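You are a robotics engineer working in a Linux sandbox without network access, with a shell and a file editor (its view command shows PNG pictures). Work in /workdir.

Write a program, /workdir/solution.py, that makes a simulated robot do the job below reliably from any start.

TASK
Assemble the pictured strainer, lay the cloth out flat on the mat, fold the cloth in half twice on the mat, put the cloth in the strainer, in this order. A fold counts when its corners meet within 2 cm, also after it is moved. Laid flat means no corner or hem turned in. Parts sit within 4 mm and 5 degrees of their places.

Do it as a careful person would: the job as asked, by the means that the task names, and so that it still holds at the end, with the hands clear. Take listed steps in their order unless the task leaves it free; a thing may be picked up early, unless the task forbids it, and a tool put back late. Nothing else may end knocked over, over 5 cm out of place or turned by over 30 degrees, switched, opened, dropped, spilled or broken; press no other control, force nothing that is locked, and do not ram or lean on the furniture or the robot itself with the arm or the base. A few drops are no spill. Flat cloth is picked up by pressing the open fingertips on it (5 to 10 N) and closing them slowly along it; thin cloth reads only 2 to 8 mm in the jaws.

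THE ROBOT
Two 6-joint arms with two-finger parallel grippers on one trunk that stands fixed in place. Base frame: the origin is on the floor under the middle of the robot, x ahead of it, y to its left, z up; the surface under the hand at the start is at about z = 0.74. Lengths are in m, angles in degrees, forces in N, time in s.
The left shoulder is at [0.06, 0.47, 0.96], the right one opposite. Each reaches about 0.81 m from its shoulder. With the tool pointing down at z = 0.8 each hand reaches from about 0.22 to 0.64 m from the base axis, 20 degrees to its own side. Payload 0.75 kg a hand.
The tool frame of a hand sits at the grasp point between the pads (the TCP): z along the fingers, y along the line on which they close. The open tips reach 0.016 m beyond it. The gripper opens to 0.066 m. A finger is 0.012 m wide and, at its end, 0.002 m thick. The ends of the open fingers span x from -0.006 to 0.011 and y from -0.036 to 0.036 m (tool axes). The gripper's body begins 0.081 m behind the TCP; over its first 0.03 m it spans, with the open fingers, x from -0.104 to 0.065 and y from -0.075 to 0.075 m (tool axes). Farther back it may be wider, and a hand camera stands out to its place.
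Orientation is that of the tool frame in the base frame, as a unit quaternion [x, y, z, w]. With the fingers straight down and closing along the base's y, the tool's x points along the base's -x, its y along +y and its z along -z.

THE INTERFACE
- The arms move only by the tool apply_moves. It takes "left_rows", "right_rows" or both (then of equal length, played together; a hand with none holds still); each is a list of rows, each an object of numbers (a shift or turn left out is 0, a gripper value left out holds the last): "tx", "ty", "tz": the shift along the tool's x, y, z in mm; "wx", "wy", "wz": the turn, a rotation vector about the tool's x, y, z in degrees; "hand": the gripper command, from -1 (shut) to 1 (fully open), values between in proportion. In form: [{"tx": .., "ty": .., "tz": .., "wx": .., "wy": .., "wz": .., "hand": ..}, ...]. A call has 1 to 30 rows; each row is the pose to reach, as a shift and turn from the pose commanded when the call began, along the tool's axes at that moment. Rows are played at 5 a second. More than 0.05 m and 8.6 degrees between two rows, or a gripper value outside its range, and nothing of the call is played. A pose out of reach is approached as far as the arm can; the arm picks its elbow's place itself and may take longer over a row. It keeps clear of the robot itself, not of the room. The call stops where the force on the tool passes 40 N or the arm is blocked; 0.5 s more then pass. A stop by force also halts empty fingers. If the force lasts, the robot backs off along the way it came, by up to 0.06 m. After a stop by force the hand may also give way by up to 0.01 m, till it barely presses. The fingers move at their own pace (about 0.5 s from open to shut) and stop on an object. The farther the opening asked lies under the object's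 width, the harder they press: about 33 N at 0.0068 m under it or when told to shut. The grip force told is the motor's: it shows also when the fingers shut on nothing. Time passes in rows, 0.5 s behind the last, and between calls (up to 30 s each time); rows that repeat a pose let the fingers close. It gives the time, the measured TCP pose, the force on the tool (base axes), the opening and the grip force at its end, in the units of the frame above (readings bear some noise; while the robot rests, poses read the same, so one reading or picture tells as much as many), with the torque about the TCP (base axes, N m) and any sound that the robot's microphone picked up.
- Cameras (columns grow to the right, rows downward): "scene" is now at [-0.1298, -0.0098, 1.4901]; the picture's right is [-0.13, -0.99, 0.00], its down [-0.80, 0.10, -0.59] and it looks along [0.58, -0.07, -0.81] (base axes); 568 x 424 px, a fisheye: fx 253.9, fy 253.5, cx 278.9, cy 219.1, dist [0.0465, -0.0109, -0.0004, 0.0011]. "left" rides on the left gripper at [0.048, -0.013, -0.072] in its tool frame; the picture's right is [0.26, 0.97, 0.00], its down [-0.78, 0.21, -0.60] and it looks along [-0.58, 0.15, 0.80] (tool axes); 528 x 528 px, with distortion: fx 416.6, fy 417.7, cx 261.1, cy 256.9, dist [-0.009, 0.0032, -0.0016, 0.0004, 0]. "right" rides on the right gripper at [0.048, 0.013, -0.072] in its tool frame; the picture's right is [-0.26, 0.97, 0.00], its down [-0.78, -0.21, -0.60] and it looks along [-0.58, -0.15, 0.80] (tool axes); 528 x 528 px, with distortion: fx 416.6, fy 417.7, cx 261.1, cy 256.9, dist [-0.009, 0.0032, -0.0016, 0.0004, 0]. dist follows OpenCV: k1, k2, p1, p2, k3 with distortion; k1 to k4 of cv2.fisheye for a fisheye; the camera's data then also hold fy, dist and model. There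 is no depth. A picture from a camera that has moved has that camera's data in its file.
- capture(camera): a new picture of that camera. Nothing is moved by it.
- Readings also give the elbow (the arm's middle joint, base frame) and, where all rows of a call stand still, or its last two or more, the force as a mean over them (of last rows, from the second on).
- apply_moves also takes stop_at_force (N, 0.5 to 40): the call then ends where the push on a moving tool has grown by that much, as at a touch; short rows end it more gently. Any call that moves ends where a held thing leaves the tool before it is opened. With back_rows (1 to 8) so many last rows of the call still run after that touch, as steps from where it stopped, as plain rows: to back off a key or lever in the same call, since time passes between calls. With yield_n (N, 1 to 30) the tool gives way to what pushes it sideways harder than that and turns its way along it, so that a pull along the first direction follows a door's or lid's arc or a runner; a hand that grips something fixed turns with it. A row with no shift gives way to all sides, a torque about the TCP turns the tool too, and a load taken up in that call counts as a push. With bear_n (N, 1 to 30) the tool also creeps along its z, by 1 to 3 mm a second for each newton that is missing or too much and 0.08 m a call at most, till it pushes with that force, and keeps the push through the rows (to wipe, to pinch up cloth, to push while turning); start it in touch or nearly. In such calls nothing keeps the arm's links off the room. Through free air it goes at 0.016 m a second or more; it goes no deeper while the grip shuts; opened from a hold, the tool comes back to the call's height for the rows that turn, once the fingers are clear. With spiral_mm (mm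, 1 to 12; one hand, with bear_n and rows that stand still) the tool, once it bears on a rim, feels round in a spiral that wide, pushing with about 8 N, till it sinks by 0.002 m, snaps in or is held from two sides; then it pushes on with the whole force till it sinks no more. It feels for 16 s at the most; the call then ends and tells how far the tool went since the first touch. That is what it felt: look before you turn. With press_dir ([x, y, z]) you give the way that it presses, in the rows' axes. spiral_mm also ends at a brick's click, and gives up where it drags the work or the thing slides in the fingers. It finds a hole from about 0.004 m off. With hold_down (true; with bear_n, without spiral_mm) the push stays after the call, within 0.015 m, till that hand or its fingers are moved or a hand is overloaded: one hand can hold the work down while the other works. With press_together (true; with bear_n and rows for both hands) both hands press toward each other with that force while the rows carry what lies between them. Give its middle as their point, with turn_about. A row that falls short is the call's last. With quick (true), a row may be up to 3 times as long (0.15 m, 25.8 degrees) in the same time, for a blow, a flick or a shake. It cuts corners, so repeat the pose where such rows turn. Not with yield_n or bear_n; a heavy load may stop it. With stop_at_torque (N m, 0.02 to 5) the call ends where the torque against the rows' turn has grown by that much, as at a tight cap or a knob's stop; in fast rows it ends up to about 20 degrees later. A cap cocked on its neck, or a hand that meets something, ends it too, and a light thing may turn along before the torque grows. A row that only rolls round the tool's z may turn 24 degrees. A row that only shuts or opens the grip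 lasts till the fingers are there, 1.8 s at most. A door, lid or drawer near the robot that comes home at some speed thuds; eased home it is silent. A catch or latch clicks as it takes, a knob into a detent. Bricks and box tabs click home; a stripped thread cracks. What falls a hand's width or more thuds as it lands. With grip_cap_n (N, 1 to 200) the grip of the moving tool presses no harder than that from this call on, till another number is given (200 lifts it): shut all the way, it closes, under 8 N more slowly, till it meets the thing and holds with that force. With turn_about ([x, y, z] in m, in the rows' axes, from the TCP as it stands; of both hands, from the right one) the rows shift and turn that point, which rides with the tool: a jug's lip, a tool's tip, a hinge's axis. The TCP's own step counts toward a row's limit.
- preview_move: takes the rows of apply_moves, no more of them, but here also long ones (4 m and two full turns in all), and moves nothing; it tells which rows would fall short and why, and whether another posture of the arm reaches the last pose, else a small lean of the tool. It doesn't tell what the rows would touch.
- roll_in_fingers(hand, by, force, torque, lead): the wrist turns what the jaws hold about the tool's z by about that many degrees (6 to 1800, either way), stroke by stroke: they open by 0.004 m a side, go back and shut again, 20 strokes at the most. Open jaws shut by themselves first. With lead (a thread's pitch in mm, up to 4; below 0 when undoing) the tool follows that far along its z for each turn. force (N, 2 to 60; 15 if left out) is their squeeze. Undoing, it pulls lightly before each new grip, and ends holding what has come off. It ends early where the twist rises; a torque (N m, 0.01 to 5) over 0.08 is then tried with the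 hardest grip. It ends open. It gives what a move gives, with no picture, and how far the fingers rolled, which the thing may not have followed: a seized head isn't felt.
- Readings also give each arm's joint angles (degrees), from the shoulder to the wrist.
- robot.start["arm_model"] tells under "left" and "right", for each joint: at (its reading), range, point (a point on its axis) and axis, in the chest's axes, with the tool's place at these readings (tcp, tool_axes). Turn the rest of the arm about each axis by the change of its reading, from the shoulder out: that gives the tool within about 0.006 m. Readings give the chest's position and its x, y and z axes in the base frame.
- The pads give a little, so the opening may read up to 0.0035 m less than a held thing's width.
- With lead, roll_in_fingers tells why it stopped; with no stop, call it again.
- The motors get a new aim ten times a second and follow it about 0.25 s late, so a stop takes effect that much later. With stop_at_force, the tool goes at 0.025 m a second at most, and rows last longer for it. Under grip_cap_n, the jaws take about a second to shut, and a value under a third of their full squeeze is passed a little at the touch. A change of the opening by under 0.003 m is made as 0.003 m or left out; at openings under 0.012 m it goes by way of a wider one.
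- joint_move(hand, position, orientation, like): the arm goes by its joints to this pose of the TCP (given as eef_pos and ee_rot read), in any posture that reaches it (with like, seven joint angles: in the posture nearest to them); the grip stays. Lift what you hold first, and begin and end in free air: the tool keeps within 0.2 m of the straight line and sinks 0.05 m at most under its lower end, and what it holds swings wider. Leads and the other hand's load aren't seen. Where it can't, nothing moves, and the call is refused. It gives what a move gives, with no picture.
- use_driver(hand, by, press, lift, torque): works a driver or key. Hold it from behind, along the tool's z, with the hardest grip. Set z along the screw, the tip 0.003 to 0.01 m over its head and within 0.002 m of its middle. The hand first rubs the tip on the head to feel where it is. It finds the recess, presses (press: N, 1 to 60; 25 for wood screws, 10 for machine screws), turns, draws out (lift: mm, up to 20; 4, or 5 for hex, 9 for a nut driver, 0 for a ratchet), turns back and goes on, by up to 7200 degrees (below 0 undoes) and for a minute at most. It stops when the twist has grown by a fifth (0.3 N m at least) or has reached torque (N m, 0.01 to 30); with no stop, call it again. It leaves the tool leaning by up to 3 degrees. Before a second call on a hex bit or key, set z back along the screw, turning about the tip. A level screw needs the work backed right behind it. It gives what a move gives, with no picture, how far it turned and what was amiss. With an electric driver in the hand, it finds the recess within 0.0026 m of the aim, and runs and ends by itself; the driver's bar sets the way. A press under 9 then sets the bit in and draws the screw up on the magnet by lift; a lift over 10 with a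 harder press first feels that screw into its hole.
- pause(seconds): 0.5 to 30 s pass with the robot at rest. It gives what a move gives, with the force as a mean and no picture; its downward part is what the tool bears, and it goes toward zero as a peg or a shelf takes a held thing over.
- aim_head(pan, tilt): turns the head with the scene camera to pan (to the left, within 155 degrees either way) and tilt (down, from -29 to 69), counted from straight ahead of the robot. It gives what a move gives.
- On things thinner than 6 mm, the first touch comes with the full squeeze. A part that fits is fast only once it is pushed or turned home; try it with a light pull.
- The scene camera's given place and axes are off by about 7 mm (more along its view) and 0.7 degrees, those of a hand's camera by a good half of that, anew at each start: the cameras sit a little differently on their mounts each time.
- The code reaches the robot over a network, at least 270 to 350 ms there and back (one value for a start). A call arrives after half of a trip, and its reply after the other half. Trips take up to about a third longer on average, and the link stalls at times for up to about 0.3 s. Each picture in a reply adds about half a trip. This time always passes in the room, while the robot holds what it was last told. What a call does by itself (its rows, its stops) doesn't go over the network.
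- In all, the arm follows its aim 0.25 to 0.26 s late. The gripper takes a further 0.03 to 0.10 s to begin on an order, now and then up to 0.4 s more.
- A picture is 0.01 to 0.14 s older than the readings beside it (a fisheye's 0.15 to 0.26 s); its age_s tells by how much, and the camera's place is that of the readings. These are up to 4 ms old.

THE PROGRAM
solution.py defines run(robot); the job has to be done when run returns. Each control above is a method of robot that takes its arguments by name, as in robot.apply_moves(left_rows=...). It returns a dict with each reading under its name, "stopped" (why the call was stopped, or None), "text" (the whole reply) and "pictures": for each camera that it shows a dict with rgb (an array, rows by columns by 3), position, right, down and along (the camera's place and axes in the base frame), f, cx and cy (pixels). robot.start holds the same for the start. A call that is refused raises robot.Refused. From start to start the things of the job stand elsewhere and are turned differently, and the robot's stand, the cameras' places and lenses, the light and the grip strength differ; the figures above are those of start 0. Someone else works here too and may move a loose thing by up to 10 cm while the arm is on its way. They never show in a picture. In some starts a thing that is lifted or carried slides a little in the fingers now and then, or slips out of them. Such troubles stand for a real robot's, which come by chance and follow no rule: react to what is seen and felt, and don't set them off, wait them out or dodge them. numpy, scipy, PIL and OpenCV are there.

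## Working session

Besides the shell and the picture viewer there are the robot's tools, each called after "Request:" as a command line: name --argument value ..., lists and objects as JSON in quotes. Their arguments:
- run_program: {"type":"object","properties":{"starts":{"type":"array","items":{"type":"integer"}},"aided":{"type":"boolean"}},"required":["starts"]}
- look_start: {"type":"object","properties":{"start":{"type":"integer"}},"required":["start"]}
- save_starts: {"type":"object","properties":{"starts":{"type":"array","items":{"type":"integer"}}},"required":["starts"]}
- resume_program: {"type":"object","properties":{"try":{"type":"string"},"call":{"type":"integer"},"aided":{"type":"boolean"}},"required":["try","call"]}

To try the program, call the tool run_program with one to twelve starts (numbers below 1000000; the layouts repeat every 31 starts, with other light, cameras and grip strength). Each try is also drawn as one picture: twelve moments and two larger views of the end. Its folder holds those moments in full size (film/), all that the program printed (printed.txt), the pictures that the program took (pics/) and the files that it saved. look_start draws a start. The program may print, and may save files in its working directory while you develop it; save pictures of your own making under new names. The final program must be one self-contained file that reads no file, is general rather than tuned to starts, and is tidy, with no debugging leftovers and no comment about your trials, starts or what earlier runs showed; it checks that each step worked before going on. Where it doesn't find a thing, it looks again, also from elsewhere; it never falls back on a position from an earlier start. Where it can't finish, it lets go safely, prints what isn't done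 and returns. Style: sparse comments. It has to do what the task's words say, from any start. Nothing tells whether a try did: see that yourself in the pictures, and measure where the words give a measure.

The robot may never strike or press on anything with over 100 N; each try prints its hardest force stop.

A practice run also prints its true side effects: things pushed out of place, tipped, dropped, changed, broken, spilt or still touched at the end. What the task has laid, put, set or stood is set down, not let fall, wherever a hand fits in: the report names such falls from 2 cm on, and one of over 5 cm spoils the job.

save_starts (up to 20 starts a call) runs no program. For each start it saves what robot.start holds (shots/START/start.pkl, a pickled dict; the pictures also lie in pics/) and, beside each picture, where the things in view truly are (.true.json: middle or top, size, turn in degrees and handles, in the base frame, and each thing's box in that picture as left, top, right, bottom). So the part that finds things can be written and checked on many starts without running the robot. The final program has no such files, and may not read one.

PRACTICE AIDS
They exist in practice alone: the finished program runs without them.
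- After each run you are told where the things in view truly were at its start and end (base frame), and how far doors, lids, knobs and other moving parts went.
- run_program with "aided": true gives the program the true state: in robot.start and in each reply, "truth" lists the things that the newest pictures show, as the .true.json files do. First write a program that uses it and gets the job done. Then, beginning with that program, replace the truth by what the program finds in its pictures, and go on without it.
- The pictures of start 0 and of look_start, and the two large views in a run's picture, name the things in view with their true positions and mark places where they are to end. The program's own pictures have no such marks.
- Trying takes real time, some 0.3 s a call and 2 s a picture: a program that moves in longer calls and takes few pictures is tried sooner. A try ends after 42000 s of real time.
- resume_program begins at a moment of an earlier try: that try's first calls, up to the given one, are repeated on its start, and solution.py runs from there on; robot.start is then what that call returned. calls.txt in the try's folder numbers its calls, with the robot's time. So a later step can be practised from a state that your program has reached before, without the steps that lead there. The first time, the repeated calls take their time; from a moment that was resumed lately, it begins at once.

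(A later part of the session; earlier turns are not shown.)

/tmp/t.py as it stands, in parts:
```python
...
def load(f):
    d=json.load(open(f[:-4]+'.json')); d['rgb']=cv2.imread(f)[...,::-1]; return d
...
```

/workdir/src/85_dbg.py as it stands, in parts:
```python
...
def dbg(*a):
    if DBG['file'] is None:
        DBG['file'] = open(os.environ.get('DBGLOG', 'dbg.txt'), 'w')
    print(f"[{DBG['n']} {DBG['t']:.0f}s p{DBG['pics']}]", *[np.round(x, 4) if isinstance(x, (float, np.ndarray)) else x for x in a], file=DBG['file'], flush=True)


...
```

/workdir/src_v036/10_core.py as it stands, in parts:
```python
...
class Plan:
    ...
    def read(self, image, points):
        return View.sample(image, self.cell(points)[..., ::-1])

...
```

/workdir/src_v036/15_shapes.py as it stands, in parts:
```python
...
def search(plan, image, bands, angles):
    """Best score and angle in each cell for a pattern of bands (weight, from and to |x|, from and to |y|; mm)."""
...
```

```bash
cd /workdir && cat src/78_fold.py src/90_main.py
```

```text
# ---------------------------------------------------------------- folding and stowing the cloth

HALF_SIDE, PLEAT = 0.138, 0.015
# Layers are clamped between the fingers, BITE deep, where they overhang the mat's near edge and leave a gap above the table.
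BITE = 0.022
OVERHANG = 0.033
TWO_LAYERS, FOUR_LAYERS = 0.002, 0.003
# The lower fingertip's way: how far in from the cloth's rim, how high above the table, and the share of the full opening.
WAY_UNDER = [(-0.04, 0.13, 1), (-0.036, 0.008, 1), (-0.02, 0.003, 1), (-0.008, 0.0016, 1), (0.007, 0.0016, 1), (0.012, 0.006, 1),
             (0.018, 0.011, 1), (BITE + 0.006, 0.01, 1), (BITE, 0.01, 1)]
WAY_SHUT = [(BITE, 0.01 + 0.003 * s, 1 - s) for s in (0.25, 0.5, 0.7, 0.85, 1)]
# Lean, pitch and skew of a hand that reaches in from its side.
ATTITUDES = np.array(list(itertools.product(range(10, 61, 5), range(-20, 41, 5), range(-30, 41, 5))), float)
STRIP_HEADING, CORNER_HEADING = 6, -147


def landing(end, way, length, drag):
    """A way for the fingertips that lays hanging cloth down so that it trails behind them."""
    s = np.linspace(0, 1, 8)[:, None]
    path = end - way * (length + drag) * (1 - s) + UP * (length - 0.004) * (1 - 0.25 * s - 0.75 * s ** 2.5)
    return [path[0] + UP * 0.03, *path]


def sideways(arm, point, roll, lean, pitch, skew):
    """The pose of a hand that reaches in from its side, with the fingers above each other, rolled over away from the robot."""
    R = spin(-arm.side * skew) @ tool_down(0, lean, -90 * arm.side) @ turn(-UP * arm.side * np.radians(roll)) @ turn([0, np.radians(pitch), 0])
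    return pose(point - R[:, 2] * TIP, R)


def is_folded(sight, times, ease):
    """Whether the footprint is that of the cloth folded once or twice with its edges together, give or take ease."""
    if not sight.found:
        return False
    _, sides, stray = sight.rectangle()
    dbg('folded?', times, sight.area, np.round(sides * 1000), stray)  # DBG
    short, long = np.sort(sides).reshape(2, 2)
    if times == 1:
        return np.abs(short - 0.1375).max() < 0.0095 + ease and np.abs(long - 0.276).max() < 0.014 + ease and stray < 0.0155 + ease
    return np.abs(sides - 0.1405).max() < 0.0125 + ease and stray < 0.0135 + ease


class Laundry(Spreading):
    def __init__(self, rig, mat, sieve):
        super().__init__(rig, mat, sieve)
        # The strip lies as far from the strainer as the right hand reaches.
        y = self.middle[1]
        self.strip_y = y + max(-0.03 - 0.22 * y, -0.055) + (spin(STRIP_HEADING) @ [SIDE / 2, SIDE / 4, 0])[1]
        # Where the free corners of the folded cloth were left.
        self.loose = None
        self.last_seen = None

    def see(self, place, radius):
        self.last_seen = self.find(place, radius)
        dbg_layers('seen', self)  # DBG
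        return self.last_seen

    def find_strainer(self):
        rig, known = self.rig, self.sieve
        for lean in (-18, 0):
            views = rig.look_at(rig.right, known[:3, 3] + UP * 0.036, 0, lean, 0.38, -0.2)
            seen = find_sieve(views, known[:3, 3], known[2, 3]) if views else None
            if seen is not None:
                dbg('strainer', mm(difference(seen, known)))  # DBG
                self.note_strainer(pose(seen[:3, 3], spin(wrap(heading(seen[:, 0]) - heading(known[:, 0]), 90)) @ known[:3, :3]))
                return True
        return False

    def edge_x(self, y):
        return apply(self.mat, [-MAT_HALF, y - self.middle[1], 0])[0]

    # ------------------------------------------------------------ clamping

    def clamp_route(self, arm, near, far):
        """Poses that slide the lower finger under the rim from near to far and bring the other down on it; also the hand's skew."""
        rim = near + (far - near) * (self.edge_x(near[1]) - 0.008 - near[0]) / (far - near)[0]
        for lean, skew in itertools.product((55, 50, 45, 40), range(0, 26, 5)):
            across = spin(-arm.side * skew) @ [0, -arm.side * np.cos(np.radians(lean)), np.sin(np.radians(lean))]
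            poses = [sideways(arm, at(rim, TABLE + z) - self.mat[:3, 1] * arm.side * inward + across * (share * FULL_OPEN / 2 + 0.002), 0, lean, 0, skew)
                     for inward, z, share in WAY_UNDER + WAY_SHUT]
            if all(arm.reach(T, margin=2) is not None and self.crowding(T) < 0.9 for T in poses):
                dbg('clamp', arm.name, lean, skew, tips(poses[-1]))  # DBG
                return poses, skew
        raise Failed('the hands do not reach the mat\'s edge')

    def squeeze(self, routes, marks):
        paths = self.rig.lines(routes, 0.05)
        shares = np.interp(np.linspace(0, len(marks) - 1, len(next(iter(paths.values())))), range(len(marks)), [mark[2] for mark in marks])
        return self.rig.play(paths, dict.fromkeys(paths, shares * FULL_OPEN))

    def clamp(self, routes, least):
        """Clamp the cloth's rims. If a hand reads less than all layers, the hands let go and back out again."""
        rig, arms, under = self.rig, list(routes), len(WAY_UNDER)
        if len(arms) == 1:
            rig.park(rig.other(*arms))
        rig.go(stage(routes, 0))
        for lift in (0, 0.001, 0.002):
            rig.follow(part(routes, 1, 2), 0.02)
            rig.settle(arms, 0.0015, 0.7, 2)
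            if self.creep({arm: [shifted(T, UP * lift) for T in route[2:under]] for arm, route in routes.items()}):
                dbg_layers('under', self); DBG['pics_on'] and rig.look(arms[0])  # DBG
                self.squeeze(part(routes, under), WAY_SHUT)
                dbg_layers('clamped', self); DBG['pics_on'] and rig.look(arms[0])  # DBG
                if not rig.stopped and min(arm.width for arm in arms) > least:
                    rig.holding = arms
                    return True
                self.squeeze({arm: route[-2:under - 2:-1] for arm, route in routes.items()}, WAY_SHUT[-2::-1] + WAY_UNDER[-1:])
                break
        rig.follow({arm: route[2::-1] for arm, route in routes.items()}, 0.012)
        dbg_layers('backed out', self)  # DBG
        return False

    def unclamp(self, routes):
        """Open a little on the way to the first poses, draw the fingers out to the second, and rise through the rest."""
        rig = self.rig
        dbg_layers('laid', self); DBG['pics_on'] and rig.look(list(routes)[0])  # DBG
        rig.holding = []
        paths = rig.lines(part(routes, 0, 1), 0.003)
        rig.play(paths, {arm: np.linspace(0, 0.016, len(path) + 1)[1:] for arm, path in paths.items()})
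        dbg_layers('opened', self)  # DBG
        rig.follow(part(routes, 1, 2), 0.008)
        dbg_layers('left', self)  # DBG
        rig.follow(part(routes, 2), 0.018)
        dbg_layers('released', self)  # DBG

    # ------------------------------------------------------------ first fold

    def fold_once(self, sight, strip):
        """Lift the cloth by a pleat in each hand, so that both halves hang, and lay it down with the fold toward the robot."""
        rig, quad = self.rig, sight.rectangle()[0]
        ends = [near + unit(far - near) * min(norm(far - near) / 2, HALF_SIDE) for near, far in (quad[[0, 3]], quad[[1, 2]])]
        along, middle = unit(ends[0] - ends[1]), np.mean(ends, 0)
        pinches = {arm: Pinch(end - along * arm.side * 0.025, heading(along) + 90, 0.04) for arm, end in zip(rig.arms, ends)}
        path = landing(strip - AWAY * (SIDE / 4 - PLEAT) + UP * 0.009, -AWAY, HALF_SIDE - PLEAT, 0.025)
        path = [middle + UP * 0.04, *np.linspace(at(middle, path[0][2]), path[0], 4), *path[1:]]
        swings = np.clip((np.arange(len(path)) - 1) / 3, 0, 1) * wrap(90 - heading(along))
        routes = {arm: [p + spin(s) @ (pinch.spot - middle) for p, s in zip(path, swings)] for arm, pinch in pinches.items()}
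        turns = dict.fromkeys(pinches, swings)
        poses = self.choose(pinches, routes, turns)[1]
        if not poses:
            raise Failed('the hands do not reach across the cloth')
        dbg_mark(self, quad)  # DBG
        if not (self.pinch(pinches, poses) and self.carry(part(routes, 0, 2), step=0.018) and self.carry(part(routes, 2, 5), part(turns, 2, 5), 0.018)):
            return False
        rig.rest(0.8)
        dbg_layers('lifted', self)  # DBG
        return self.lay(part(routes, 5), -AWAY, SWEEP)

    # ------------------------------------------------------------ second fold

    def strip_errors(self, quad):
        """How far the strip must be shifted and turned to lie along x, with the fold to the left and its near end over the mat's edge."""
        middle = quad.mean(0)
        lengthwise = max(quad[0] + quad[3] - quad[1] - quad[2], quad[2] + quad[3] - quad[0] - quad[1], key=norm) / 2
        swing = (STRIP_HEADING - heading(lengthwise) + 135) % 180 - 135
        return at([self.edge_x(self.strip_y) - OVERHANG + norm(lengthwise) / 2, self.strip_y] - middle[:2], 0), swing

    def turn_strip(self, sight):
        quad = sight.quad()
        middle, (shift, swing) = quad.mean(0), self.strip_errors(quad)
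        along = toward(STRIP_HEADING - swing)
        offset = along * 0.075 + spin(90) @ along * 0.025
        inside = AWAY * 0.035 * min(1, abs(swing) / 45)
        count = int(abs(swing) / 15) + 2
        middles = np.r_[np.linspace(middle, middle + shift + inside, count), [middle + shift + inside / 2, middle + shift]]
        dbg('turn strip', mm(shift), swing)  # DBG
        return self.draw({self.rig.left: middle + offset, self.rig.right: middle - offset}, middles, np.r_[np.linspace(0, swing, count), swing, swing])

    def rolling_route(self, arm, points, rolls, leans, skews, joints):
        """Poses through the points, as near to the wanted attitudes as the arm and the strainer allow."""
        poses, attitude = [], np.array([leans[0], 0, skews[0]])
        for point, roll, lean, skew in zip(points, rolls, leans, skews):
            costs = np.abs(ATTITUDES - [lean, 0, skew]).sum(1) + ((ATTITUDES - attitude) ** 2).sum(1) / 25
            for attitude in ATTITUDES[np.argsort(costs)[:700]]:
                T = sideways(arm, point, roll, *attitude)
                q = arm.reach(T, margin=2) if self.crowding(T) < 0.7 else None
                if q is not None and q[4] > 0.3 and np.abs(q - joints).max() < 1.3:
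                    break
            else:
                dbg('no side pose', arm.name, point, roll)  # DBG
                return None
            dbg('side', arm.name, point, int(roll), attitude, np.degrees(q).round()) if os.environ.get('LEGS') else None  # DBG
            poses, joints = poses + [T], q
        return poses

    def turnover(self, arm, start, skew, near, far):
        """Poses that take the clamped corner at near over onto the one at far, and then the hand away."""
        first, along = tips(start), unit(far - near)
        last = at(first + along * ((far + near - 2 * first) @ along + 0.002), MAT_TOP + 0.016)
        s = np.array([0.08, 0.18, 0.3, 0.42, 0.54, 0.66, 0.78, 0.9, 1])
        arc = first + (last - first) * s[:, None] + np.sin(np.pi * s)[:, None] * UP * 0.095
        away = last + [(0, arm.side * y, z) for y, z in ((-0.003, 0.005), (BITE + 0.004, 0.006), (BITE + 0.01, 0.03), (BITE + 0.01, 0.07), (BITE + 0.01, 0.11))]
        for roll in (180, 165, 150):
            rolls = roll * np.r_[s + 0.08 * np.sin(2 * np.pi * s), 1, 1, 0.9, 0.8, 0.7]
            leans, skews = [60] * 7 + [55, 50, 50, 50, 45, 40, 35], np.r_[skew + (5 - skew) * s, [5] * 5]
            route = self.rolling_route(arm, np.r_[arc, away], rolls, leans, skews, arm.reach(start, margin=0))
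            if route:
                dbg('turnover', arm.name, roll)  # DBG
                return route
        raise Failed('the hands do not reach across the cloth')

    def fold_again(self, sight, least):
        """Clamp the strip's near corners and lay them on its far ones."""
        rig, quad = self.rig, sight.quad()
        clamps, routes = {}, {}
        for arm, rim in zip(rig.arms, (quad[[0, 3]], quad[[1, 2]])):
            clamps[arm], skew = self.clamp_route(arm, *rim)
            routes[arm] = self.turnover(arm, clamps[arm][-1], skew, *rim)
        if not (self.clamp(clamps, least) and rig.follow(part(routes, 0, -5), 0.014)):
            return False
        rig.settle(rig.arms, 0.002, 1, 2)
        self.unclamp(part(routes, -5))
        return True

    def pat(self, sight):
        """Press the stack of free corners down."""
        quad = sight.quad()
        outward = unit(quad[2] - quad.mean(0))
        stroke = Pinch(quad[2] - outward * 0.02, heading(outward), 0, slack=90, press=5)
        return self.smooth({min(self.rig.arms, key=lambda arm: norm(arm.shoulder - quad[2])): stroke}, 0.013)

    def fold_twice(self, sight, ease):
        """Returns the sight of the folded cloth, or None if it has to be laid flat again."""
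        strip = self.place - AWAY * 0.03
        done = self.attempt(self.fold_once, sight, strip)
        sight = self.see(strip, 0.17 if done else 0.19)
        self.loose = sight.quad()[3] if done else None
        tolerance = 1
        for _ in range(7):
            if not is_folded(sight, 1, ease):
                break
            shift, swing = self.strip_errors(sight.quad())
            dbg('strip errors', mm(shift), swing)  # DBG
            if max(abs(shift[0]) / 0.006, abs(shift[1]) / 0.012, abs(swing) / 4) < tolerance:
                done, tolerance = self.attempt(self.fold_again, sight, TWO_LAYERS - ease / 20), 0.5
                sight = self.see(sight.middle + AWAY * 0.068, 0.12) if done else self.see(sight.middle, 0.17)
            else:
                self.attempt(self.turn_strip, sight)
                sight, tolerance = self.see(sight.middle + shift, 0.17), max(tolerance, 0.75) + 0.25
            self.loose, ease = sight.quad()[2], max(ease, 0.003)
        if sight.area > 0.36:
            return None
        self.attempt(self.pat, sight)
        return self.see(sight.middle, 0.12)

    # ------------------------------------------------------------ stowing

    def sliding_route(self, arm, spot, place, swing, yaw):
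        """Cost and poses that draw the open fingertips from the spot to the place, turning them by swing."""
        poses, cost, lean, joints = [], 0, 0, None
        for share in np.linspace(0, 1, 3 + int(abs(swing) / 25)):
            for lean in sorted(range(-28, 29, 4), key=lambda a: abs(a) + 0.5 * abs(a - lean)):
                T = standing(at(spot + (place - spot) * share ** 2, MAT_TOP + 0.004), tool_down(yaw + swing * share, lean), 0)
                q = arm.reach(T, margin=3)
                if q is not None and (joints is None or np.abs(q - joints).max() < 1) and self.crowding(T) < 0.5:
                    break
            else:
                return np.inf, arm, None
            poses, cost, joints = poses + [T], cost + abs(lean), q
        return cost, arm, poses

    def slide(self, spot, place, swing):
        options = (self.sliding_route(arm, spot, place, swing, yaw) for arm in self.rig.arms for yaw in range(0, 360, 20))
        for cost, arm, poses in sorted(options, key=lambda option: option[0]):
            if poses and self.way_up({arm: poses[0]}) and self.way_up({arm: poses[-1]}):
                dbg('slide', arm.name, cost, spot, place, swing)  # DBG
                return self.drag({arm: poses}, FULL_OPEN)
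        raise Failed('the hands do not reach across the cloth')

    def lift_into_sieve(self, sight, least):
        """Clamp the stack of free corners, and lay the cloth that hangs from it into the sieve."""
        rig, arm, way = self.rig, self.rig.right, toward(-135 + wrap(heading(self.sieve[:, 0]), 90))
        clamp = self.clamp_route(arm, *sight.quad()[1:3])[0]
        first = tips(clamp[-1])
        path = landing(self.sieve[:3, 3] + way * 0.068 + UP * (MESH_HEIGHT + 0.016), way, 0.165, 0.015)
        points = [first + [0.005, 0.005, 0.03], first + [0.03, 0.03, 0.12], at(first + [0.06, 0.04, 0], path[0][2]), path[0] + UP * 0.02, *path[1:]]
        points += [path[-1] + (0, y, z) for y, z in ((0.002, 0.004), (-BITE - 0.002, 0.016), (-BITE - 0.008, 0.04), (-BITE - 0.008, 0.11))]
        routes = self.plan({arm: clamp[-1]}, {arm: points}, None, np.cross(toward(90), UP) * 35)[1]
        if not routes:
            raise Failed('the hand does not reach into the strainer')
        dbg('leans', [int(norm(upright(T)[0])) for T in routes[arm]])  # DBG
        if not (self.clamp({arm: clamp}, least) and rig.follow(part(routes, 0, 4), 0.018)):
            return False
        rig.rest(0.8)
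        dbg_layers('hung', self); DBG['pics_on'] and rig.look()  # DBG
        if not (self.has_cloth() and rig.follow(part(routes, 4, -4), 0.016) and self.has_cloth()):
            return False
        self.unclamp(part(routes, -4))
        return True

    def stow(self, sight, ease):
        """Turn the folded cloth's free corners out over the mat's edge and lift it by them into the sieve. True if it was let go there."""
        for _ in range(7):
            quad = sight.quad()
            middle, self.loose = quad.mean(0), min(quad, key=lambda p: norm(p - self.loose))
            if not is_folded(sight, 2, ease):
                return False
            swing = (CORNER_HEADING - heading(self.loose - middle) + 160) % 360 - 160
            y, ease = self.middle[1] + 0.035, max(ease, 0.003)
            corner = spin(swing) @ (self.loose - middle)
            place = at([self.edge_x(y) - OVERHANG - 0.005 - corner[0], y], MAT_TOP)
            dbg('packet errors', mm(place - middle), swing)  # DBG
            if abs(swing) < 7 and abs(self.loose[0] - (place + corner)[0]) < 0.007 and abs(place[1] - middle[1]) < 0.02:
                if self.attempt(self.lift_into_sieve, sight, FOUR_LAYERS - ease / 20):
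                    return True
                place = middle
            elif self.attempt(self.slide, middle, place, swing):
                self.loose = place + corner
            sight = self.see(place, 0.12)
        return False

    def lies_in_sieve(self):
        sight = self.see(self.sieve[:3, 3], 0.12)
        dbg('in sieve', square_distance(self.sieve, sight.outline).max(), sight.area, is_folded(sight, 2, 0))  # DBG
        return square_distance(self.sieve, sight.outline).max() < 0.108 and 0.19 < sight.area < 0.34


# ---------------------------------------------------------------- the job

STEPS = ['assemble the strainer', 'lay the cloth flat', 'fold the cloth twice', 'put the cloth in the strainer']


def do_laundry(work, done):
    """A cloth that does not come out neatly is laid flat again; each time the limits are eased a little."""
    work.last_seen = work.find()
    for ease in (0, 0.001, 0.003, 0.006, 0.02):
        del done[1:]
        sight = work.spread(work.last_seen, work.loose)
        dbg_cloth('FLAT', work)  # DBG
        done.append(STEPS[1])
        work.attempt(work.find_strainer)
        sight = work.fold_twice(sight, ease)
        if sight and is_folded(sight, 2, ease):
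            done.append(STEPS[2])
            work.attempt(work.find_strainer)
            if work.stow(sight, ease) and work.lies_in_sieve():
                return done.append(STEPS[3])
        dbg('AGAIN', ease); DBG.update(limit=DBG['again'])  # DBG
    raise Failed('the cloth did not come out neatly')


def run(robot):
    rig, done = Rig(robot), []
    try:
        mat = calibrate(rig)
        sieve = assemble(rig, mat)
        done.append(STEPS[0])
        dbg_keep(rig, mat, sieve)  # DBG
        do_laundry(Laundry(rig, mat, sieve), done)
    except (Failed, robot.Refused) as trouble:
        dbg('FAILED', traceback.format_exc())  # DBG
        print(f'Stopped because {trouble}. Not done: {", ".join(STEPS[len(done):])}.')
    with contextlib.suppress(Failed, robot.Refused):
        rig.park()
```

```bash
cd /workdir && cat pp.py | head -30; ls runs | tail -12; python3 pp.py 3 0.9 037_start8:40,41,42 037_start10:25,26,27
```

```text
"""pp.py cols scale RUN_startN:p,p ... : montage of my p-numbered pictures -> v/a.png (hand pictures turned upright with -r)"""
import sys,glob,cv2,numpy as np
rot='-r' in sys.argv; a=[x for x in sys.argv[1:] if x!='-r']; cols,scale=int(a[0]),float(a[1]); ims=[]
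for spec in a[2:]:
    run,ps=spec.split(':'); fs=[f for f in sorted(glob.glob(f'runs/{run}/pics/*.png')) if not f.split('/')[-1].startswith('000')]
    for p in ps.split(','):
        im=cv2.imread(fs[int(p)-1])
        if 'scene' in fs[int(p)-1]: im=cv2.resize(im[110:320,175:385],(528,528),interpolation=cv2.INTER_CUBIC)
        elif rot: im=np.ascontiguousarray(im[::-1,::-1])
        im=cv2.resize(im,None,fx=scale,fy=scale,interpolation=cv2.INTER_AREA); cv2.putText(im,f"{run.split('start')[1]}:p{p}",(4,16),0,0.55,(0,255,255),2); ims.append(im)
while len(ims)%cols: ims.append(ims[0]*0)
cv2.imwrite('v/a.png',np.vstack([np.hstack(ims[i:i+cols]) for i in range(0,len(ims),cols)]))
036_start3
036_start5
036_start6
036_start9
037_start0
037_start10
037_start12
037_start13
037_start15
037_start4
037_start7
037_start8
```

View /workdir/v/a.png

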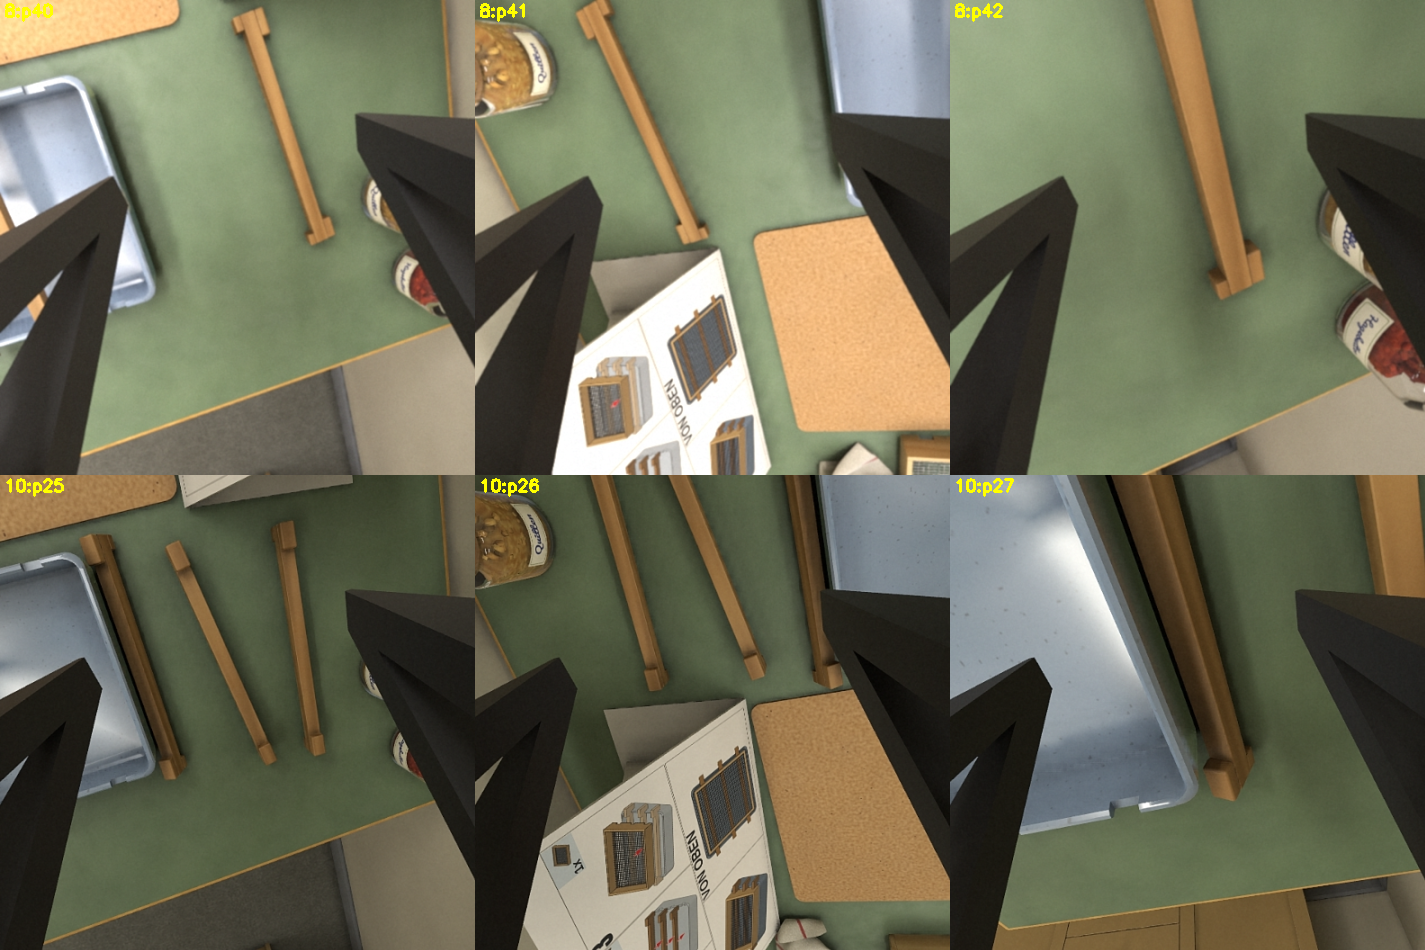

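```bash
cd /workdir && grep -n -v -E "^\S*\s*(fit|view)" runs/037_start10/dbg.txt | sed -n 1,75p | cut -c1-230 | tail -48; echo; grep -n -E "left the tool|gripped|grasp |rail again|stood" runs/037_start8/dbg.txt | cut -c1-260 | head -30
```

```text
28:[83 174s p31] rail 0.99980295 0.9746 [ 0.6263 -0.4051  0.74  ] 9.1626
29:[83 174s p31] rail 0.9970814 0.9642 [ 0.7178 -0.4138  0.74  ] -3.0061
30:[83 174s p31] rail 0.9821138 0.3222 [ 0.5354 -0.3823  0.74  ] -0.7223
31:[83 174s p31] true rails [([0.533, -0.38, 0.759], -90.0), ([0.626, -0.403, 0.757], -81.0), ([0.718, -0.412, 0.757], 87.0)]
32:[86 185s p32] rail again 0.0323 [-6.8  0.3  0.  -0.  -0.   1.5]
33:[92 195s p34] dish 0.79181576 1.0 [ 0.3976 -0.377   0.74  ] 0.0521 [{'name': 'stoneware dish', 'centre': [0.398, -0.375, 0.765], 'size': [0.24, 0.24, 0.05], 'yaw': -90.0, 'tilt': 0, 'foot_top_z': [0.74, 0.79]}]
34:[96 205s p36] rail 0.9997957 0.9537 [ 0.6263 -0.4051  0.74  ] 9.2411
35:[96 205s p36] rail 0.9972486 0.9783 [ 0.7177 -0.4139  0.74  ] -2.9853
36:[96 205s p36] rail 0.9784337 0.3086 [ 0.5353 -0.3822  0.74  ] -0.8213
37:[96 205s p36] true rails [([0.533, -0.38, 0.759], -90.0), ([0.626, -0.403, 0.757], -81.0), ([0.718, -0.412, 0.757], 87.0)]
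38:[99 217s p37] rail again 0.0312 [-7.8 -0.2  0.  -0.  -0.   1.8]
39:[105 226s p39] dish 0.78922004 1.0 [ 0.3976 -0.377   0.74  ] 0.0364 [{'name': 'stoneware dish', 'centre': [0.398, -0.375, 0.765], 'size': [0.24, 0.24, 0.05], 'yaw': -90.0, 'tilt': 0, 'foot_top_z': [0.74, 0.79]}]
40:[109 236s p41] rail 0.99963254 0.9608 [ 0.6264 -0.405   0.74  ] 9.1896
41:[109 236s p41] rail 0.9973312 1.0 [ 0.7178 -0.4138  0.74  ] -3.0061
42:[109 236s p41] rail 0.97721016 0.3372 [ 0.5354 -0.382   0.74  ] -1.5551
43:[109 236s p41] true rails [([0.533, -0.38, 0.759], -90.0), ([0.626, -0.403, 0.757], -81.0), ([0.718, -0.412, 0.757], 87.0)]
44:[112 248s p42] rail again 0.1176 [-16.6  -1.1   0.   -0.   -0.    5.9]
45:[118 257s p44] dish 0.79026306 1.0 [ 0.3975 -0.3771  0.74  ] 0.1018 [{'name': 'stoneware dish', 'centre': [0.398, -0.375, 0.765], 'size': [0.24, 0.24, 0.05], 'yaw': -90.0, 'tilt': 0, 'foot_top_z': [0.74, 0.79]}]
46:[122 268s p46] rail 0.9996465 0.951 [ 0.6262 -0.4052  0.74  ] 9.1808
47:[122 268s p46] rail 0.9968296 0.9796 [ 0.7177 -0.4141  0.74  ] -3.0094
48:[122 268s p46] rail 0.9711933 0.2308 [ 0.5353 -0.3817  0.74  ] -1.2929
49:[122 268s p46] rail 0.69890636 0.0308 [ 0.4386 -0.681   0.74  ] -89.9851
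50:[122 268s p46] rail 0.6814557 0.0123 [ 0.7085 -0.6808  0.74  ] -90.0171
51:[122 268s p46] rail 0.468632 0.1034 [ 0.8925 -0.0319  0.74  ] -19.4367
52:[127 281s p48] side dish 2 0.4528 [ 0.8  0.4  0.   0.  -0.  -0.1]
53:[127 281s p48] fallen 0.046 0.51467514 0.0556 [ 0.2566 -0.5472  0.7865] 0.5853 [ 0.16   -0.0284  0.9867]
54:[127 281s p48] fallen 0.046 0.4315664 0.1329 [ 0.2767 -0.5569  0.7839] 19.8281 [ 0.0578 -0.1496  0.9871]
55:[127 281s p48] fallen 0.058 0.46992275 0.1019 [ 0.2729 -0.5581  0.7864] 21.5862 [ 0.0066 -0.0188  0.9998]
56:[127 281s p48] fallen 0.058 0.46580347 0.0606 [ 0.266  -0.5654  0.7968] 2.1619 [ 0.1345 -0.0865  0.9871]
57:[127 281s p48] fallen 0.034 0.5310205 0.411 [ 0.2358 -0.5251  0.7377] -0.201 [ 0.3235 -0.2257  0.9189]
58:[127 281s p48] fallen 0.034 0.39286587 0.1962 [ 0.277  -0.5661  0.7818] 21.0409 [ 0.174  -0.1994  0.9643]
59:[127 281s p48] fallen 0.022 0.52457654 0.5085 [ 0.239  -0.508   0.7459] -0.2236 [ 0.3257 -0.134   0.9359]
60:[127 281s p48] fallen 0.022 0.34146145 0.2661 [ 0.2627 -0.5593  0.7948] -0.0486 [ 0.251 -0.376  0.892]
61:[127 281s p48] true rails [([0.533, -0.38, 0.759], -90.0), ([0.626, -0.403, 0.757], -81.0), ([0.718, -0.412, 0.757], 87.0)]
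62:[130 293s p49] rail again 0.0 [-3.3  7.5 -4.7  2.7  1.3 -0.5]
63:[136 302s p51] dish 0.7875057 1.0 [ 0.3977 -0.3771  0.74  ] 0.0675 [{'name': 'stoneware dish', 'centre': [0.398, -0.375, 0.765], 'size': [0.24, 0.24, 0.05], 'yaw': -90.0, 'tilt': 0, 'foot_top_z': [0.74, 0.79]}]
64:[140 312s p53] rail 0.9997282 0.9798 [ 0.6263 -0.4052  0.74  ] 9.2323
65:[140 312s p53] rail 0.9972602 0.9872 [ 0.7177 -0.4139  0.74  ] -2.9554
66:[140 312s p53] rail 0.98235077 0.378 [ 0.535  -0.3823  0.74  ] -1.8014
67:[140 312s p53] true rails [([0.533, -0.38, 0.759], -90.0), ([0.626, -0.403, 0.757], -81.0), ([0.718, -0.412, 0.757], 87.0)]
68:[143 324s p54] rail again 0.1765 [-13.4   0.7   0.   -0.   -0.    4.5]
69:[149 333s p56] dish 0.78951275 1.0 [ 0.3973 -0.3771  0.74  ] 0.0952 [{'name': 'stoneware dish', 'centre': [0.398, -0.375, 0.765], 'size': [0.24, 0.24, 0.05], 'yaw': -90.0, 'tilt': 0, 'foot_top_z': [0.74, 0.79]}]
70:[153 344s p58] rail 0.99957687 0.9412 [ 0.6262 -0.4053  0.74  ] 9.192
71:[153 344s p58] rail 0.9966408 0.9964 [ 0.7177 -0.4141  0.74  ] -3.0079
72:[153 344s p58] rail 0.9597256 0.3 [ 0.5353 -0.3823  0.74  ] -0.9479
73:[153 344s p58] rail 0.6997588 0.0308 [ 0.4402 -0.6808  0.74  ] -89.9706
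74:[153 344s p58] rail 0.6901636 0.0123 [ 0.7153 -0.6808  0.74  ] -90.014
75:[153 344s p58] rail 0.46941116 0.0968 [0.9238 0.0503 0.74  ] -22.9172

16:[51 111s p22] rail again 1.0 [ 1.3  0.2 -0.   0.   0.  -0.2]
17:[51 111s p22] grasp [ 0.5505 -0.3974  0.7634] [-0.1391 -0.0049 -0.9903] 0.0301
18:[57 119s p22] at grasp [ 0.3  0.5 -1.6  0.2  0.   0.1] 0.03 0.0301
19:[58 121s p22] gripped 0.0151 [ 0.1  0.7 -2.   0.2 -0.1  0.1]
31:[81 151s p27] rail again 1.0 [ 0.1 -0.7  0.  -0.   0.   0.1]
32:[81 151s p27] grasp [ 0.5993 -0.3723  0.7635] [ 0. -0. -1.] 0.028
33:[85 157s p27] at grasp [ 0.1  0.2  2.   0.1 -0.  -0. ] 0.0281 0.028
34:[86 158s p27] gripped 0.0149 [-0.2  0.2  1.4  0.1  0.  -0. ]
35:[87 160s p27] STOPPED stopped in row 3 (right hand): the held thing left the tool; the commanded pose is now the measured one
40:[103 194s p32] rail again 0.9833 [-0.1 -0.1  0.  -0.   0.   0.1]
41:[103 194s p32] grasp [ 0.596  -0.3724  0.7635] [ 0. -0. -1.] 0.028
42:[108 201s p32] at grasp [ 1.3  0.4  0.4  0.1 -0.3  0.1] 0.0281 0.028
43:[109 202s p32] gripped 0.0149 [ 1.2  0.4  0.1  0.1 -0.2  0.1]
56:[133 233s p37] rail again 1.0 [ 0.  -0.3  0.   0.  -0.  -0.2]
57:[133 233s p37] grasp [ 0.6737 -0.3721  0.7634] [ 0.1372  0.0231 -0.9903] 0.0301
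58:[137 238s p37] at grasp [-1.5  0.4 -4.6  0.   0.2 -0. ] 0.03 0.0301
59:[138 240s p37] gripped 0.0151 [-2.2 -0.3 -5.1  0.1  0.2  0. ]
60:[139 242s p37] STOPPED stopped in row 3 (right hand): the held thing left the tool; the commanded pose is now the measured one
64:[155 276s p42] rail again 0.05 [ 2.1  0.1 -0.   0.  -0.  -0.3]
68:[168 307s p47] rail again 0.05 [ 2.3 -0.1 -0.   0.  -0.  -0.4]
72:[181 337s p52] rail again 0.05 [ 2.4  0.3 -0.   0.  -0.  -0.5]
76:[194 368s p57] rail again 0.05 [ 4.2 -9.4 -0.   0.  -0.  -0.7]
80:[207 399s p62] rail again 0.05 [ 2.3 -0.2 -0.   0.  -0.  -0.4]
84:[220 430s p67] rail again 0.05 [ 2.2 -0.8 -0.   0.  -0.  -0.5]
88:[233 460s p72] rail again 0.05 [ 2.4 -0.4 -0.   0.  -0.  -0.4]
```

```bash
cd /workdir && cat src/85_dbg.py | cut -c1-200 | head -150; cat exp/e2.py; cat dry5.py | head -60
```

```text
# ---- debugging (development builds only)
import pickle, time, os, traceback, gc, ctypes
LIBC = ctypes.CDLL(None); LIBC.mallopt(-3, 131072); LIBC.mallopt(-1, 131072); LIBC.mallopt(-8, 1)
DBG = dict(pics_on=True, zed=None, hems=0, limit=1300, again=0, calls=[], notes=[], t=0.0, truth={}, n=0, pics=0, file=None, draw=os.environ.get('DRAW'))
np.set_printoptions(suppress=True, precision=4, linewidth=200)


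def dbg(*a):
    if DBG['file'] is None:
        DBG['file'] = open(os.environ.get('DBGLOG', 'dbg.txt'), 'w')
    print(f"[{DBG['n']} {DBG['t']:.0f}s p{DBG['pics']}]", *[np.round(x, 4) if isinstance(x, (float, np.ndarray)) else x for x in a], file=DBG['file'], flush=True)


def note(tag, **k):
    DBG['notes'].append((tag, DBG['n'], k))


def dbg_view(view):
    view.index = DBG['pics']
    note('view', index=view.index, T=view.T, arm=view.arm.name if view.arm else None, cloth=DBG['truth'].get('cloth'))


def dbg_play(rig, paths, forces, last):
    if rig.stopped:
        dbg('STOPPED', rig.stopped)
    for arm in paths:
        if last:
            note('play', arm=arm.name, goal=arm.goal, q=arm.q, aim=arm.aim, way=arm.way, bias=arm.bias, n=len(paths[arm]), force=(forces or {}).get(arm), T=arm.tool(), G=arm.tool(arm.goal), width=arm.


def dbg_fit(pairs, T, seen, agree):
    if DBG['draw']:
        ims = {}
        for (shape, view), e in zip(pairs, seen):
            k = 3 if view.fisheye else 1.5
            if view not in ims:
                ims[view] = cv2.resize(np.ascontiguousarray(view.raw[..., ::-1]), None, fx=k, fy=k, interpolation=cv2.INTER_CUBIC)
            for pts, col in ((shape.outline(view, T)[1], (255, 0, 0)), (e[1], (0, 0, 255))):
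                for u in pts:
                    cv2.circle(ims[view], tuple(int(x) for x in np.clip(((u + .5) * k - .5) * 8, -9999, 99999)), 9, col, -1, cv2.LINE_AA, 3)
        DBG['fits'] = DBG.get('fits', 0) + 1
        for view, im in ims.items():
            cv2.putText(im, f'{agree:.2f}', (5, 40), 0, 0.8, (0, 255, 255), 2)
            cv2.imwrite(f"{DBG['draw']}/fit_{DBG['fits']:03d}_{view.index:03d}.png", im)


def mm(d):
    return np.round(np.asarray(d) * ([1000] * 3 + [57.3] * 3)[:np.shape(d)[-1]], 1)


def dbg_image(name, im):
    if DBG['draw']:
        cv2.imwrite(f"{DBG['draw']}/{name}_{DBG['pics']:03d}.png", im)


def truth(name):
    return DBG['truth'].get(name)


class Recorder:
    def __init__(s, robot):
        s.robot, s.start, s.Refused = robot, robot.start, robot.Refused
        s.keep(robot.start)

    def keep(s, r):
        DBG['t'] = r.get('time_s', DBG['t'])
        names = {t['name'] for t in r.get('truth') or []}
        for n in names:
            DBG['truth'][n] = [t for t in r['truth'] if t['name'] == n]

    def __getattr__(s, name):
        def call(**k):
            try:
                r = getattr(s.robot, name)(**k)
            except s.Refused as e:
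                DBG['calls'].append((name, k, str(e))); dbg('REFUSED', name, e)
                raise
            if name == 'capture':
                gc.collect(); LIBC.malloc_trim(0)
            DBG['n'] += 1; DBG["pics"] += len(r.get("pictures", {})); s.keep(r)
            DBG['calls'].append((name, k, {a: (b if a != 'pictures' else {c: {x: y for x, y in p.items() if x != 'rgb'} for c, p in b.items()}) for a, b in r.items()}))
            if 'sound' in r['text'] or 'heard' in r['text']:
                dbg('SOUND', [l for l in r['text'].split('\n') if 'sound' in l or 'heard' in l])
            return r
        return call


def recorded(fn):
    def run(robot):
        t0 = time.process_time()
        try:
            fn(Recorder(robot))
        except Overtime:
            dbg('OVERTIME')
        except BaseException:
            dbg(traceback.format_exc())
            raise
        finally:
            dbg('cpu', time.process_time() - t0)
            if not os.environ.get('DBGLOG'):
                pickle.dump((robot.start, DBG['calls'], DBG['notes']), open('log.pkl', 'wb'))
    return run



def last_force(arm):
    return [c for c in DBG['calls'] if not isinstance(c[2], str)][-1][2].get(arm.name + '_ft_force')


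def dbg_sight(s):
    note('sight', views=[v.index for v in s.views], centre=s.plan.points[s.plan.shape[0] // 2, s.plan.shape[1] // 2], cloth=DBG['truth'].get('cloth'))
    if DBG['draw']:
        ims = []
        for v in s.views:
            rgb, seen = s.plan.map(v, v.rgb)
            im = np.ascontiguousarray(np.uint8(np.clip(rgb * seen[..., None], 0, 255))[..., ::-1])
            c = np.round(s.plan.cell(s.outline)).astype(int)
            im[c[:, 0], c[:, 1]] = (255, 0, 0)
            ims.append(im[::-1, ::-1])
        cv2.imwrite(f"{DBG['draw']}/sight_{DBG['pics']:03d}.png", np.hstack(ims))


SIGS = {0: (.275, .09, 1.066), 1: (.363, .208, 1.044), 2: (.418, .251, .985), 3: (.281, .069, 1.068), 4: (.328, .13, .984), 5: (.343, .087, 1.006), 6: (.333, .12, 1.039), 7: (.328, .132, 1.026), 8: (.


def which(robot):
    return min(SIGS, key=lambda s: norm(np.array(SIGS[s]) - robot.start['left_eef_pos']))


def true_corners(mat):
    c = np.array(truth('cloth')[0]['own_corners'])
    return apply(mat, c - truth('mat')[0]['top'])


def show(tag, mat):
    c = true_corners(mat)
    dbg(tag, 'open', truth('cloth')[0]['lies_open'], 'top', truth('cloth')[0]['top_z'], np.round((c - [0, mat[1, 3], MAT_TOP]) * 1000).astype(int).tolist(),
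        'sides', np.round(norm(c - np.roll(c, -1, 0)) * 1000).astype(int))
    return c


def restore(robot):
    import zlib, base64
    states = pickle.loads(zlib.decompress(base64.b64decode(STATES)))
    st = states[min(states, key=lambda k: abs(k - robot.start['time_s']))] if robot.start['time_s'] else states[-1 - which(robot)]
    rig = Rig.__new__(Rig)
    rig.robot, rig.stopped, rig.holding = robot, None, []
    rig.left, rig.right = rig.arms = Arm.__new__(Arm), Arm.__new__(Arm)
    rig.scene_error, rig.scene_balance = st['scene']


def run(robot):
    rig = Rig(robot)
    mat = calibrate(rig)
    try:
        assemble(rig, mat)
    except Failed as e:
        dbg('FAILED', e, traceback.format_exc()); print('FAILED', e)
    rig.look()
"""dry5.py: the assembly on an ideal robot with made-up sightings"""
from dry3 import *
import glob
for my in (-0.1,-0.05,0.1,0.15):
    w=setup(my); rig=w.rig; mat=w.mat; dish=m.pose([0.398,my-0.325,0.74])
    rails=[m.pose([x,-0.36,0.74],m.spin(a)) for x,a in((0.56,3),(0.66,-5),(0.75,4))]; count=[0]
    def play2(rig,paths,widths=None,forces=None,**o):
        old={a:a.width for a in paths}; play(rig,paths)
        for a in paths:
            x=(widths or {}).get(a); a.width=old[a] if x is None else max(np.ravel(x)[-1],0.014 if count[0]<3 else 0.006)
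        return True
    m.Rig.play=play2; m.Rig.look=lambda rig,arm=None:None
    m.fit=lambda shapes,views,T,*a,**k:(T,0.9); m.find_dish=lambda rig,r:(dish,[]); m.rails_on_table=lambda v,d,mt,c,o:rails[3-c:]
    sv=[m.pose([0.38,my+0.33,0.74],m.spin(8))]
    m.find_sieve=lambda v,c,z:sv[0] if c[1]>my+0.15 else m.pose(m.at(c,z)); m.notch_contrast=lambda v,T:T[0,0]
    work=m.Assembly(rig,mat); t=time.time(); worst.clear(); rows[0]=0
    for seat in m.RAIL_SEATS: print(work.persist(work.set_rail,seat),end=' '); count[0]+=1
    print(work.persist(work.set_sieve),end=' '); rig.park()
    print(my,rows,worst,time.time()-t)
    count[0]=0; work.filled=[]; work.dish=dish; ease=work.ease_in; n=[0]
    def bad(*a): n[0]+=1; return ease(*a) and n[0]>10
    work.ease_in=bad; work.persist(work.set_rail,m.RAIL_SEATS[0]); print('retries',n)
```

```bash
cd /workdir && python3 - <<'E'
import json,glob
for s in range(16):
    fs=glob.glob(f'shots/{s}/pics/*scene*.true.json')
    if not fs: print(s,'none'); continue
    d=json.load(open(fs[0])); d=d if isinstance(d,list) else d.get('things',d)
    dy=[t for t in d if 'dish' in t['name']][0]['centre'][1]
    out=[]
    for t in d:
        c=t.get('centre') or t.get('top')
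        if c[1]<dy+0.36 and 'dish' not in t['name'] and t['name']!='mat': out.append((t['name'][:6],round(c[0],2),round(c[1]-dy,2),t.get('yaw')))
    print(s,dy,out)
E
cat replay.py | head -40; grep -n "ON_TABLE =" src/*.py; grep -n -E "STOPPED|gripped" runs/037_start10/dbg.txt | head -4 | cut -c1-150; sed -n 48,56p runs/037_start10/calls.txt | cut -c1-150
```

```text
0 -0.375 [('bearer', 0.57, -0.02, -91.0), ('bearer', 0.76, -0.07, -93.0), ('bearer', 0.66, 0.2, -86.0)]
"""replay.py RUN_DIR [draw]: runs solution.py on the logged replies of a try"""
import sys,os,pickle,glob,cv2,numpy as np,runpy,shutil
class End(BaseException): pass
class Fake:
    class Refused(Exception): pass
    def __init__(s,d):
        s.start,s.calls,s.notes=pickle.load(open(d+'/log.pkl','rb')); s.i=0
        s.pics=[f for f in sorted(glob.glob(d+'/pics/*.png'),key=lambda f:int(os.path.basename(f).split('_')[0])) if not os.path.basename(f).startswith('000_')]
        n=sum(len(c[2]['pictures']) for c in s.calls if not isinstance(c[2],str)); s.pics=s.pics[len(s.pics)-n:]; s.k=0
    def __getattr__(s,name):
        def call(**k):
            if s.i>=len(s.calls) or s.calls[s.i][0]!=name: raise End(f'replay ends at call {s.i}')
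            r=s.calls[s.i][2]; s.i+=1
            if isinstance(r,str): raise s.Refused(r)
            r=dict(r); r['pictures']={c:dict(p) for c,p in r['pictures'].items()}
            for c,p in r['pictures'].items():
                assert c in s.pics[s.k]; p['rgb']=cv2.imread(s.pics[s.k])[...,::-1].copy(); s.k+=1
            return r
        return call
def module(path='/workdir/solution.py'):
    os.environ.setdefault('DBGLOG','/tmp/dbg.txt')
    import importlib.util
    sp=importlib.util.spec_from_file_location('sol',path); m=importlib.util.module_from_spec(sp); sp.loader.exec_module(m); return m
if __name__=='__main__':
    if len(sys.argv)>2:
        shutil.rmtree('/workdir/draw',ignore_errors=True); os.makedirs('/workdir/draw'); os.environ['DRAW']='/workdir/draw'
    try: module().run(Fake(sys.argv[1]))
    except End as e: print(e)
src/30_calibration.py:5:ON_TABLE = [0.02, 0.02, 1e-5, 1e-5, 1e-5, 0.1]
19:[56 118s p22] gripped 0.015 [ 0.7  0.  -1.8  0.1 -0.2  0.1]
20:[57 119s p22] STOPPED stopped in row 3 (right hand): the held thing left the tool; the commanded pose is now the measured one
48 100.1 s capture
49 104.9 s apply_moves
50 110.8 s apply_moves
51 111.1 s capture
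52 112.8 s apply_moves
53 113.8 s apply_moves
54 115.3 s apply_moves
55 116.3 s apply_moves
56 117.6 s apply_movesTraceback (most recent call last):
  File "<stdin>", line 6, in <module>
IndexError: list index out of range
```

```bash
cd /workdir && python3 - <<'E'
import json,glob,re
for s in range(16):
    fs=sorted(glob.glob(f'runs/0*_start{s}/dbg.txt'))
    for f in fs[::-1]:
        t=open(f).read(); m=re.search(r'true rails (\[.*\])',t); d=re.search(r"stoneware dish', 'centre': (\[[^\]]*\])",t)
        if m and d and m.group(1)!='[]':
            dy=eval(d.group(1))[1]; print(s,dy,[(c[0],round(c[1]-dy,3),(y+180)%180-90) for c,y in eval(m.group(1))]); break
d=json.load(open(glob.glob('shots/8/pics/*scene*.true.json')[0])); print([t['name'] for t in d])
E
python3 - <<'E'
import cv2,glob,numpy as np
ims=[]
for s in range(16):
    f=glob.glob(f'/workdir/shots/{s}/pics/*scene*.png')[0]; im=cv2.imread(f)[90:290,240:480]; im=cv2.resize(im,None,fx=1.5,fy=1.5); cv2.putText(im,str(s),(4,16),0,0.6,(0,255,255),2); ims.append(im)
cv2.imwrite('/workdir/v/a.png',np.vstack([np.hstack(ims[i:i+4]) for i in range(0,16,4)]))
E
```

```text
0 -0.375 [(0.568, -0.024, -1.0), (0.756, -0.072, -3.0), (0.659, 0.202, 4.0)]
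1 -0.225 [(0.558, -0.027, -6.0), (0.716, -0.09, 3.0), (0.633, -0.025, 9.0)]
2 -0.275 [(0.565, -0.024, -1.0), (0.603, 0.005, 0.0), (0.685, 0.038, -2.0)]
3 -0.375 [(0.552, 0.012, 1.0), (0.601, -0.006, 0.0), (0.692, 0.007, -1.0)]
4 -0.275 [(0.549, -0.023, 1.0), (0.6, -0.009, 3.0), (0.706, -0.071, 14.0)]
5 -0.375 [(0.554, 0.014, 1.0), (0.635, -0.012, -3.0), (0.71, -0.035, 6.0)]
6 -0.375 [(0.553, 0.002, 3.0), (0.603, -0.01, 1.0), (0.682, 0.043, -2.0)]
7 -0.375 [(0.557, -0.06, -2.0), (0.603, 0.005, 0.0), (0.653, 0.085, -8.0)]
8 -0.375 [(0.551, -0.024, 2.0), (0.601, 0.002, -2.0), (0.677, 0.002, 10.0)]
9 -0.325 [(0.545, -0.051, -2.0), (0.601, -0.029, 7.0), (0.679, 0.014, 1.0)]
10 -0.375 [(0.553, -0.003, 1.0), (0.626, -0.028, 9.0), (0.718, -0.037, -3.0)]
11 -0.275 [(0.549, -0.078, -2.0), (0.602, 0.014, -5.0), (0.673, -0.039, -3.0)]
12 -0.275 [(0.56, 0.01, -3.0), (0.609, 0.011, 1.0), (0.651, -0.004, -1.0)]
13 -0.275 [(0.658, 0.007, 0.0), (0.562, -0.057, -4.0), (0.731, -0.023, 5.0)]
14 -0.275 [(0.566, -0.022, 1.0), (0.612, -0.01, 2.0), (0.657, 0.015, 3.0)]
15 -0.325 [(0.557, -0.022, -3.0), (0.614, 0.013, -1.0), (0.648, 0.005, 0.0)]Traceback (most recent call last):
  File "<stdin>", line 8, in <module>
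TypeError: string indices must be integers, not 'str'
```

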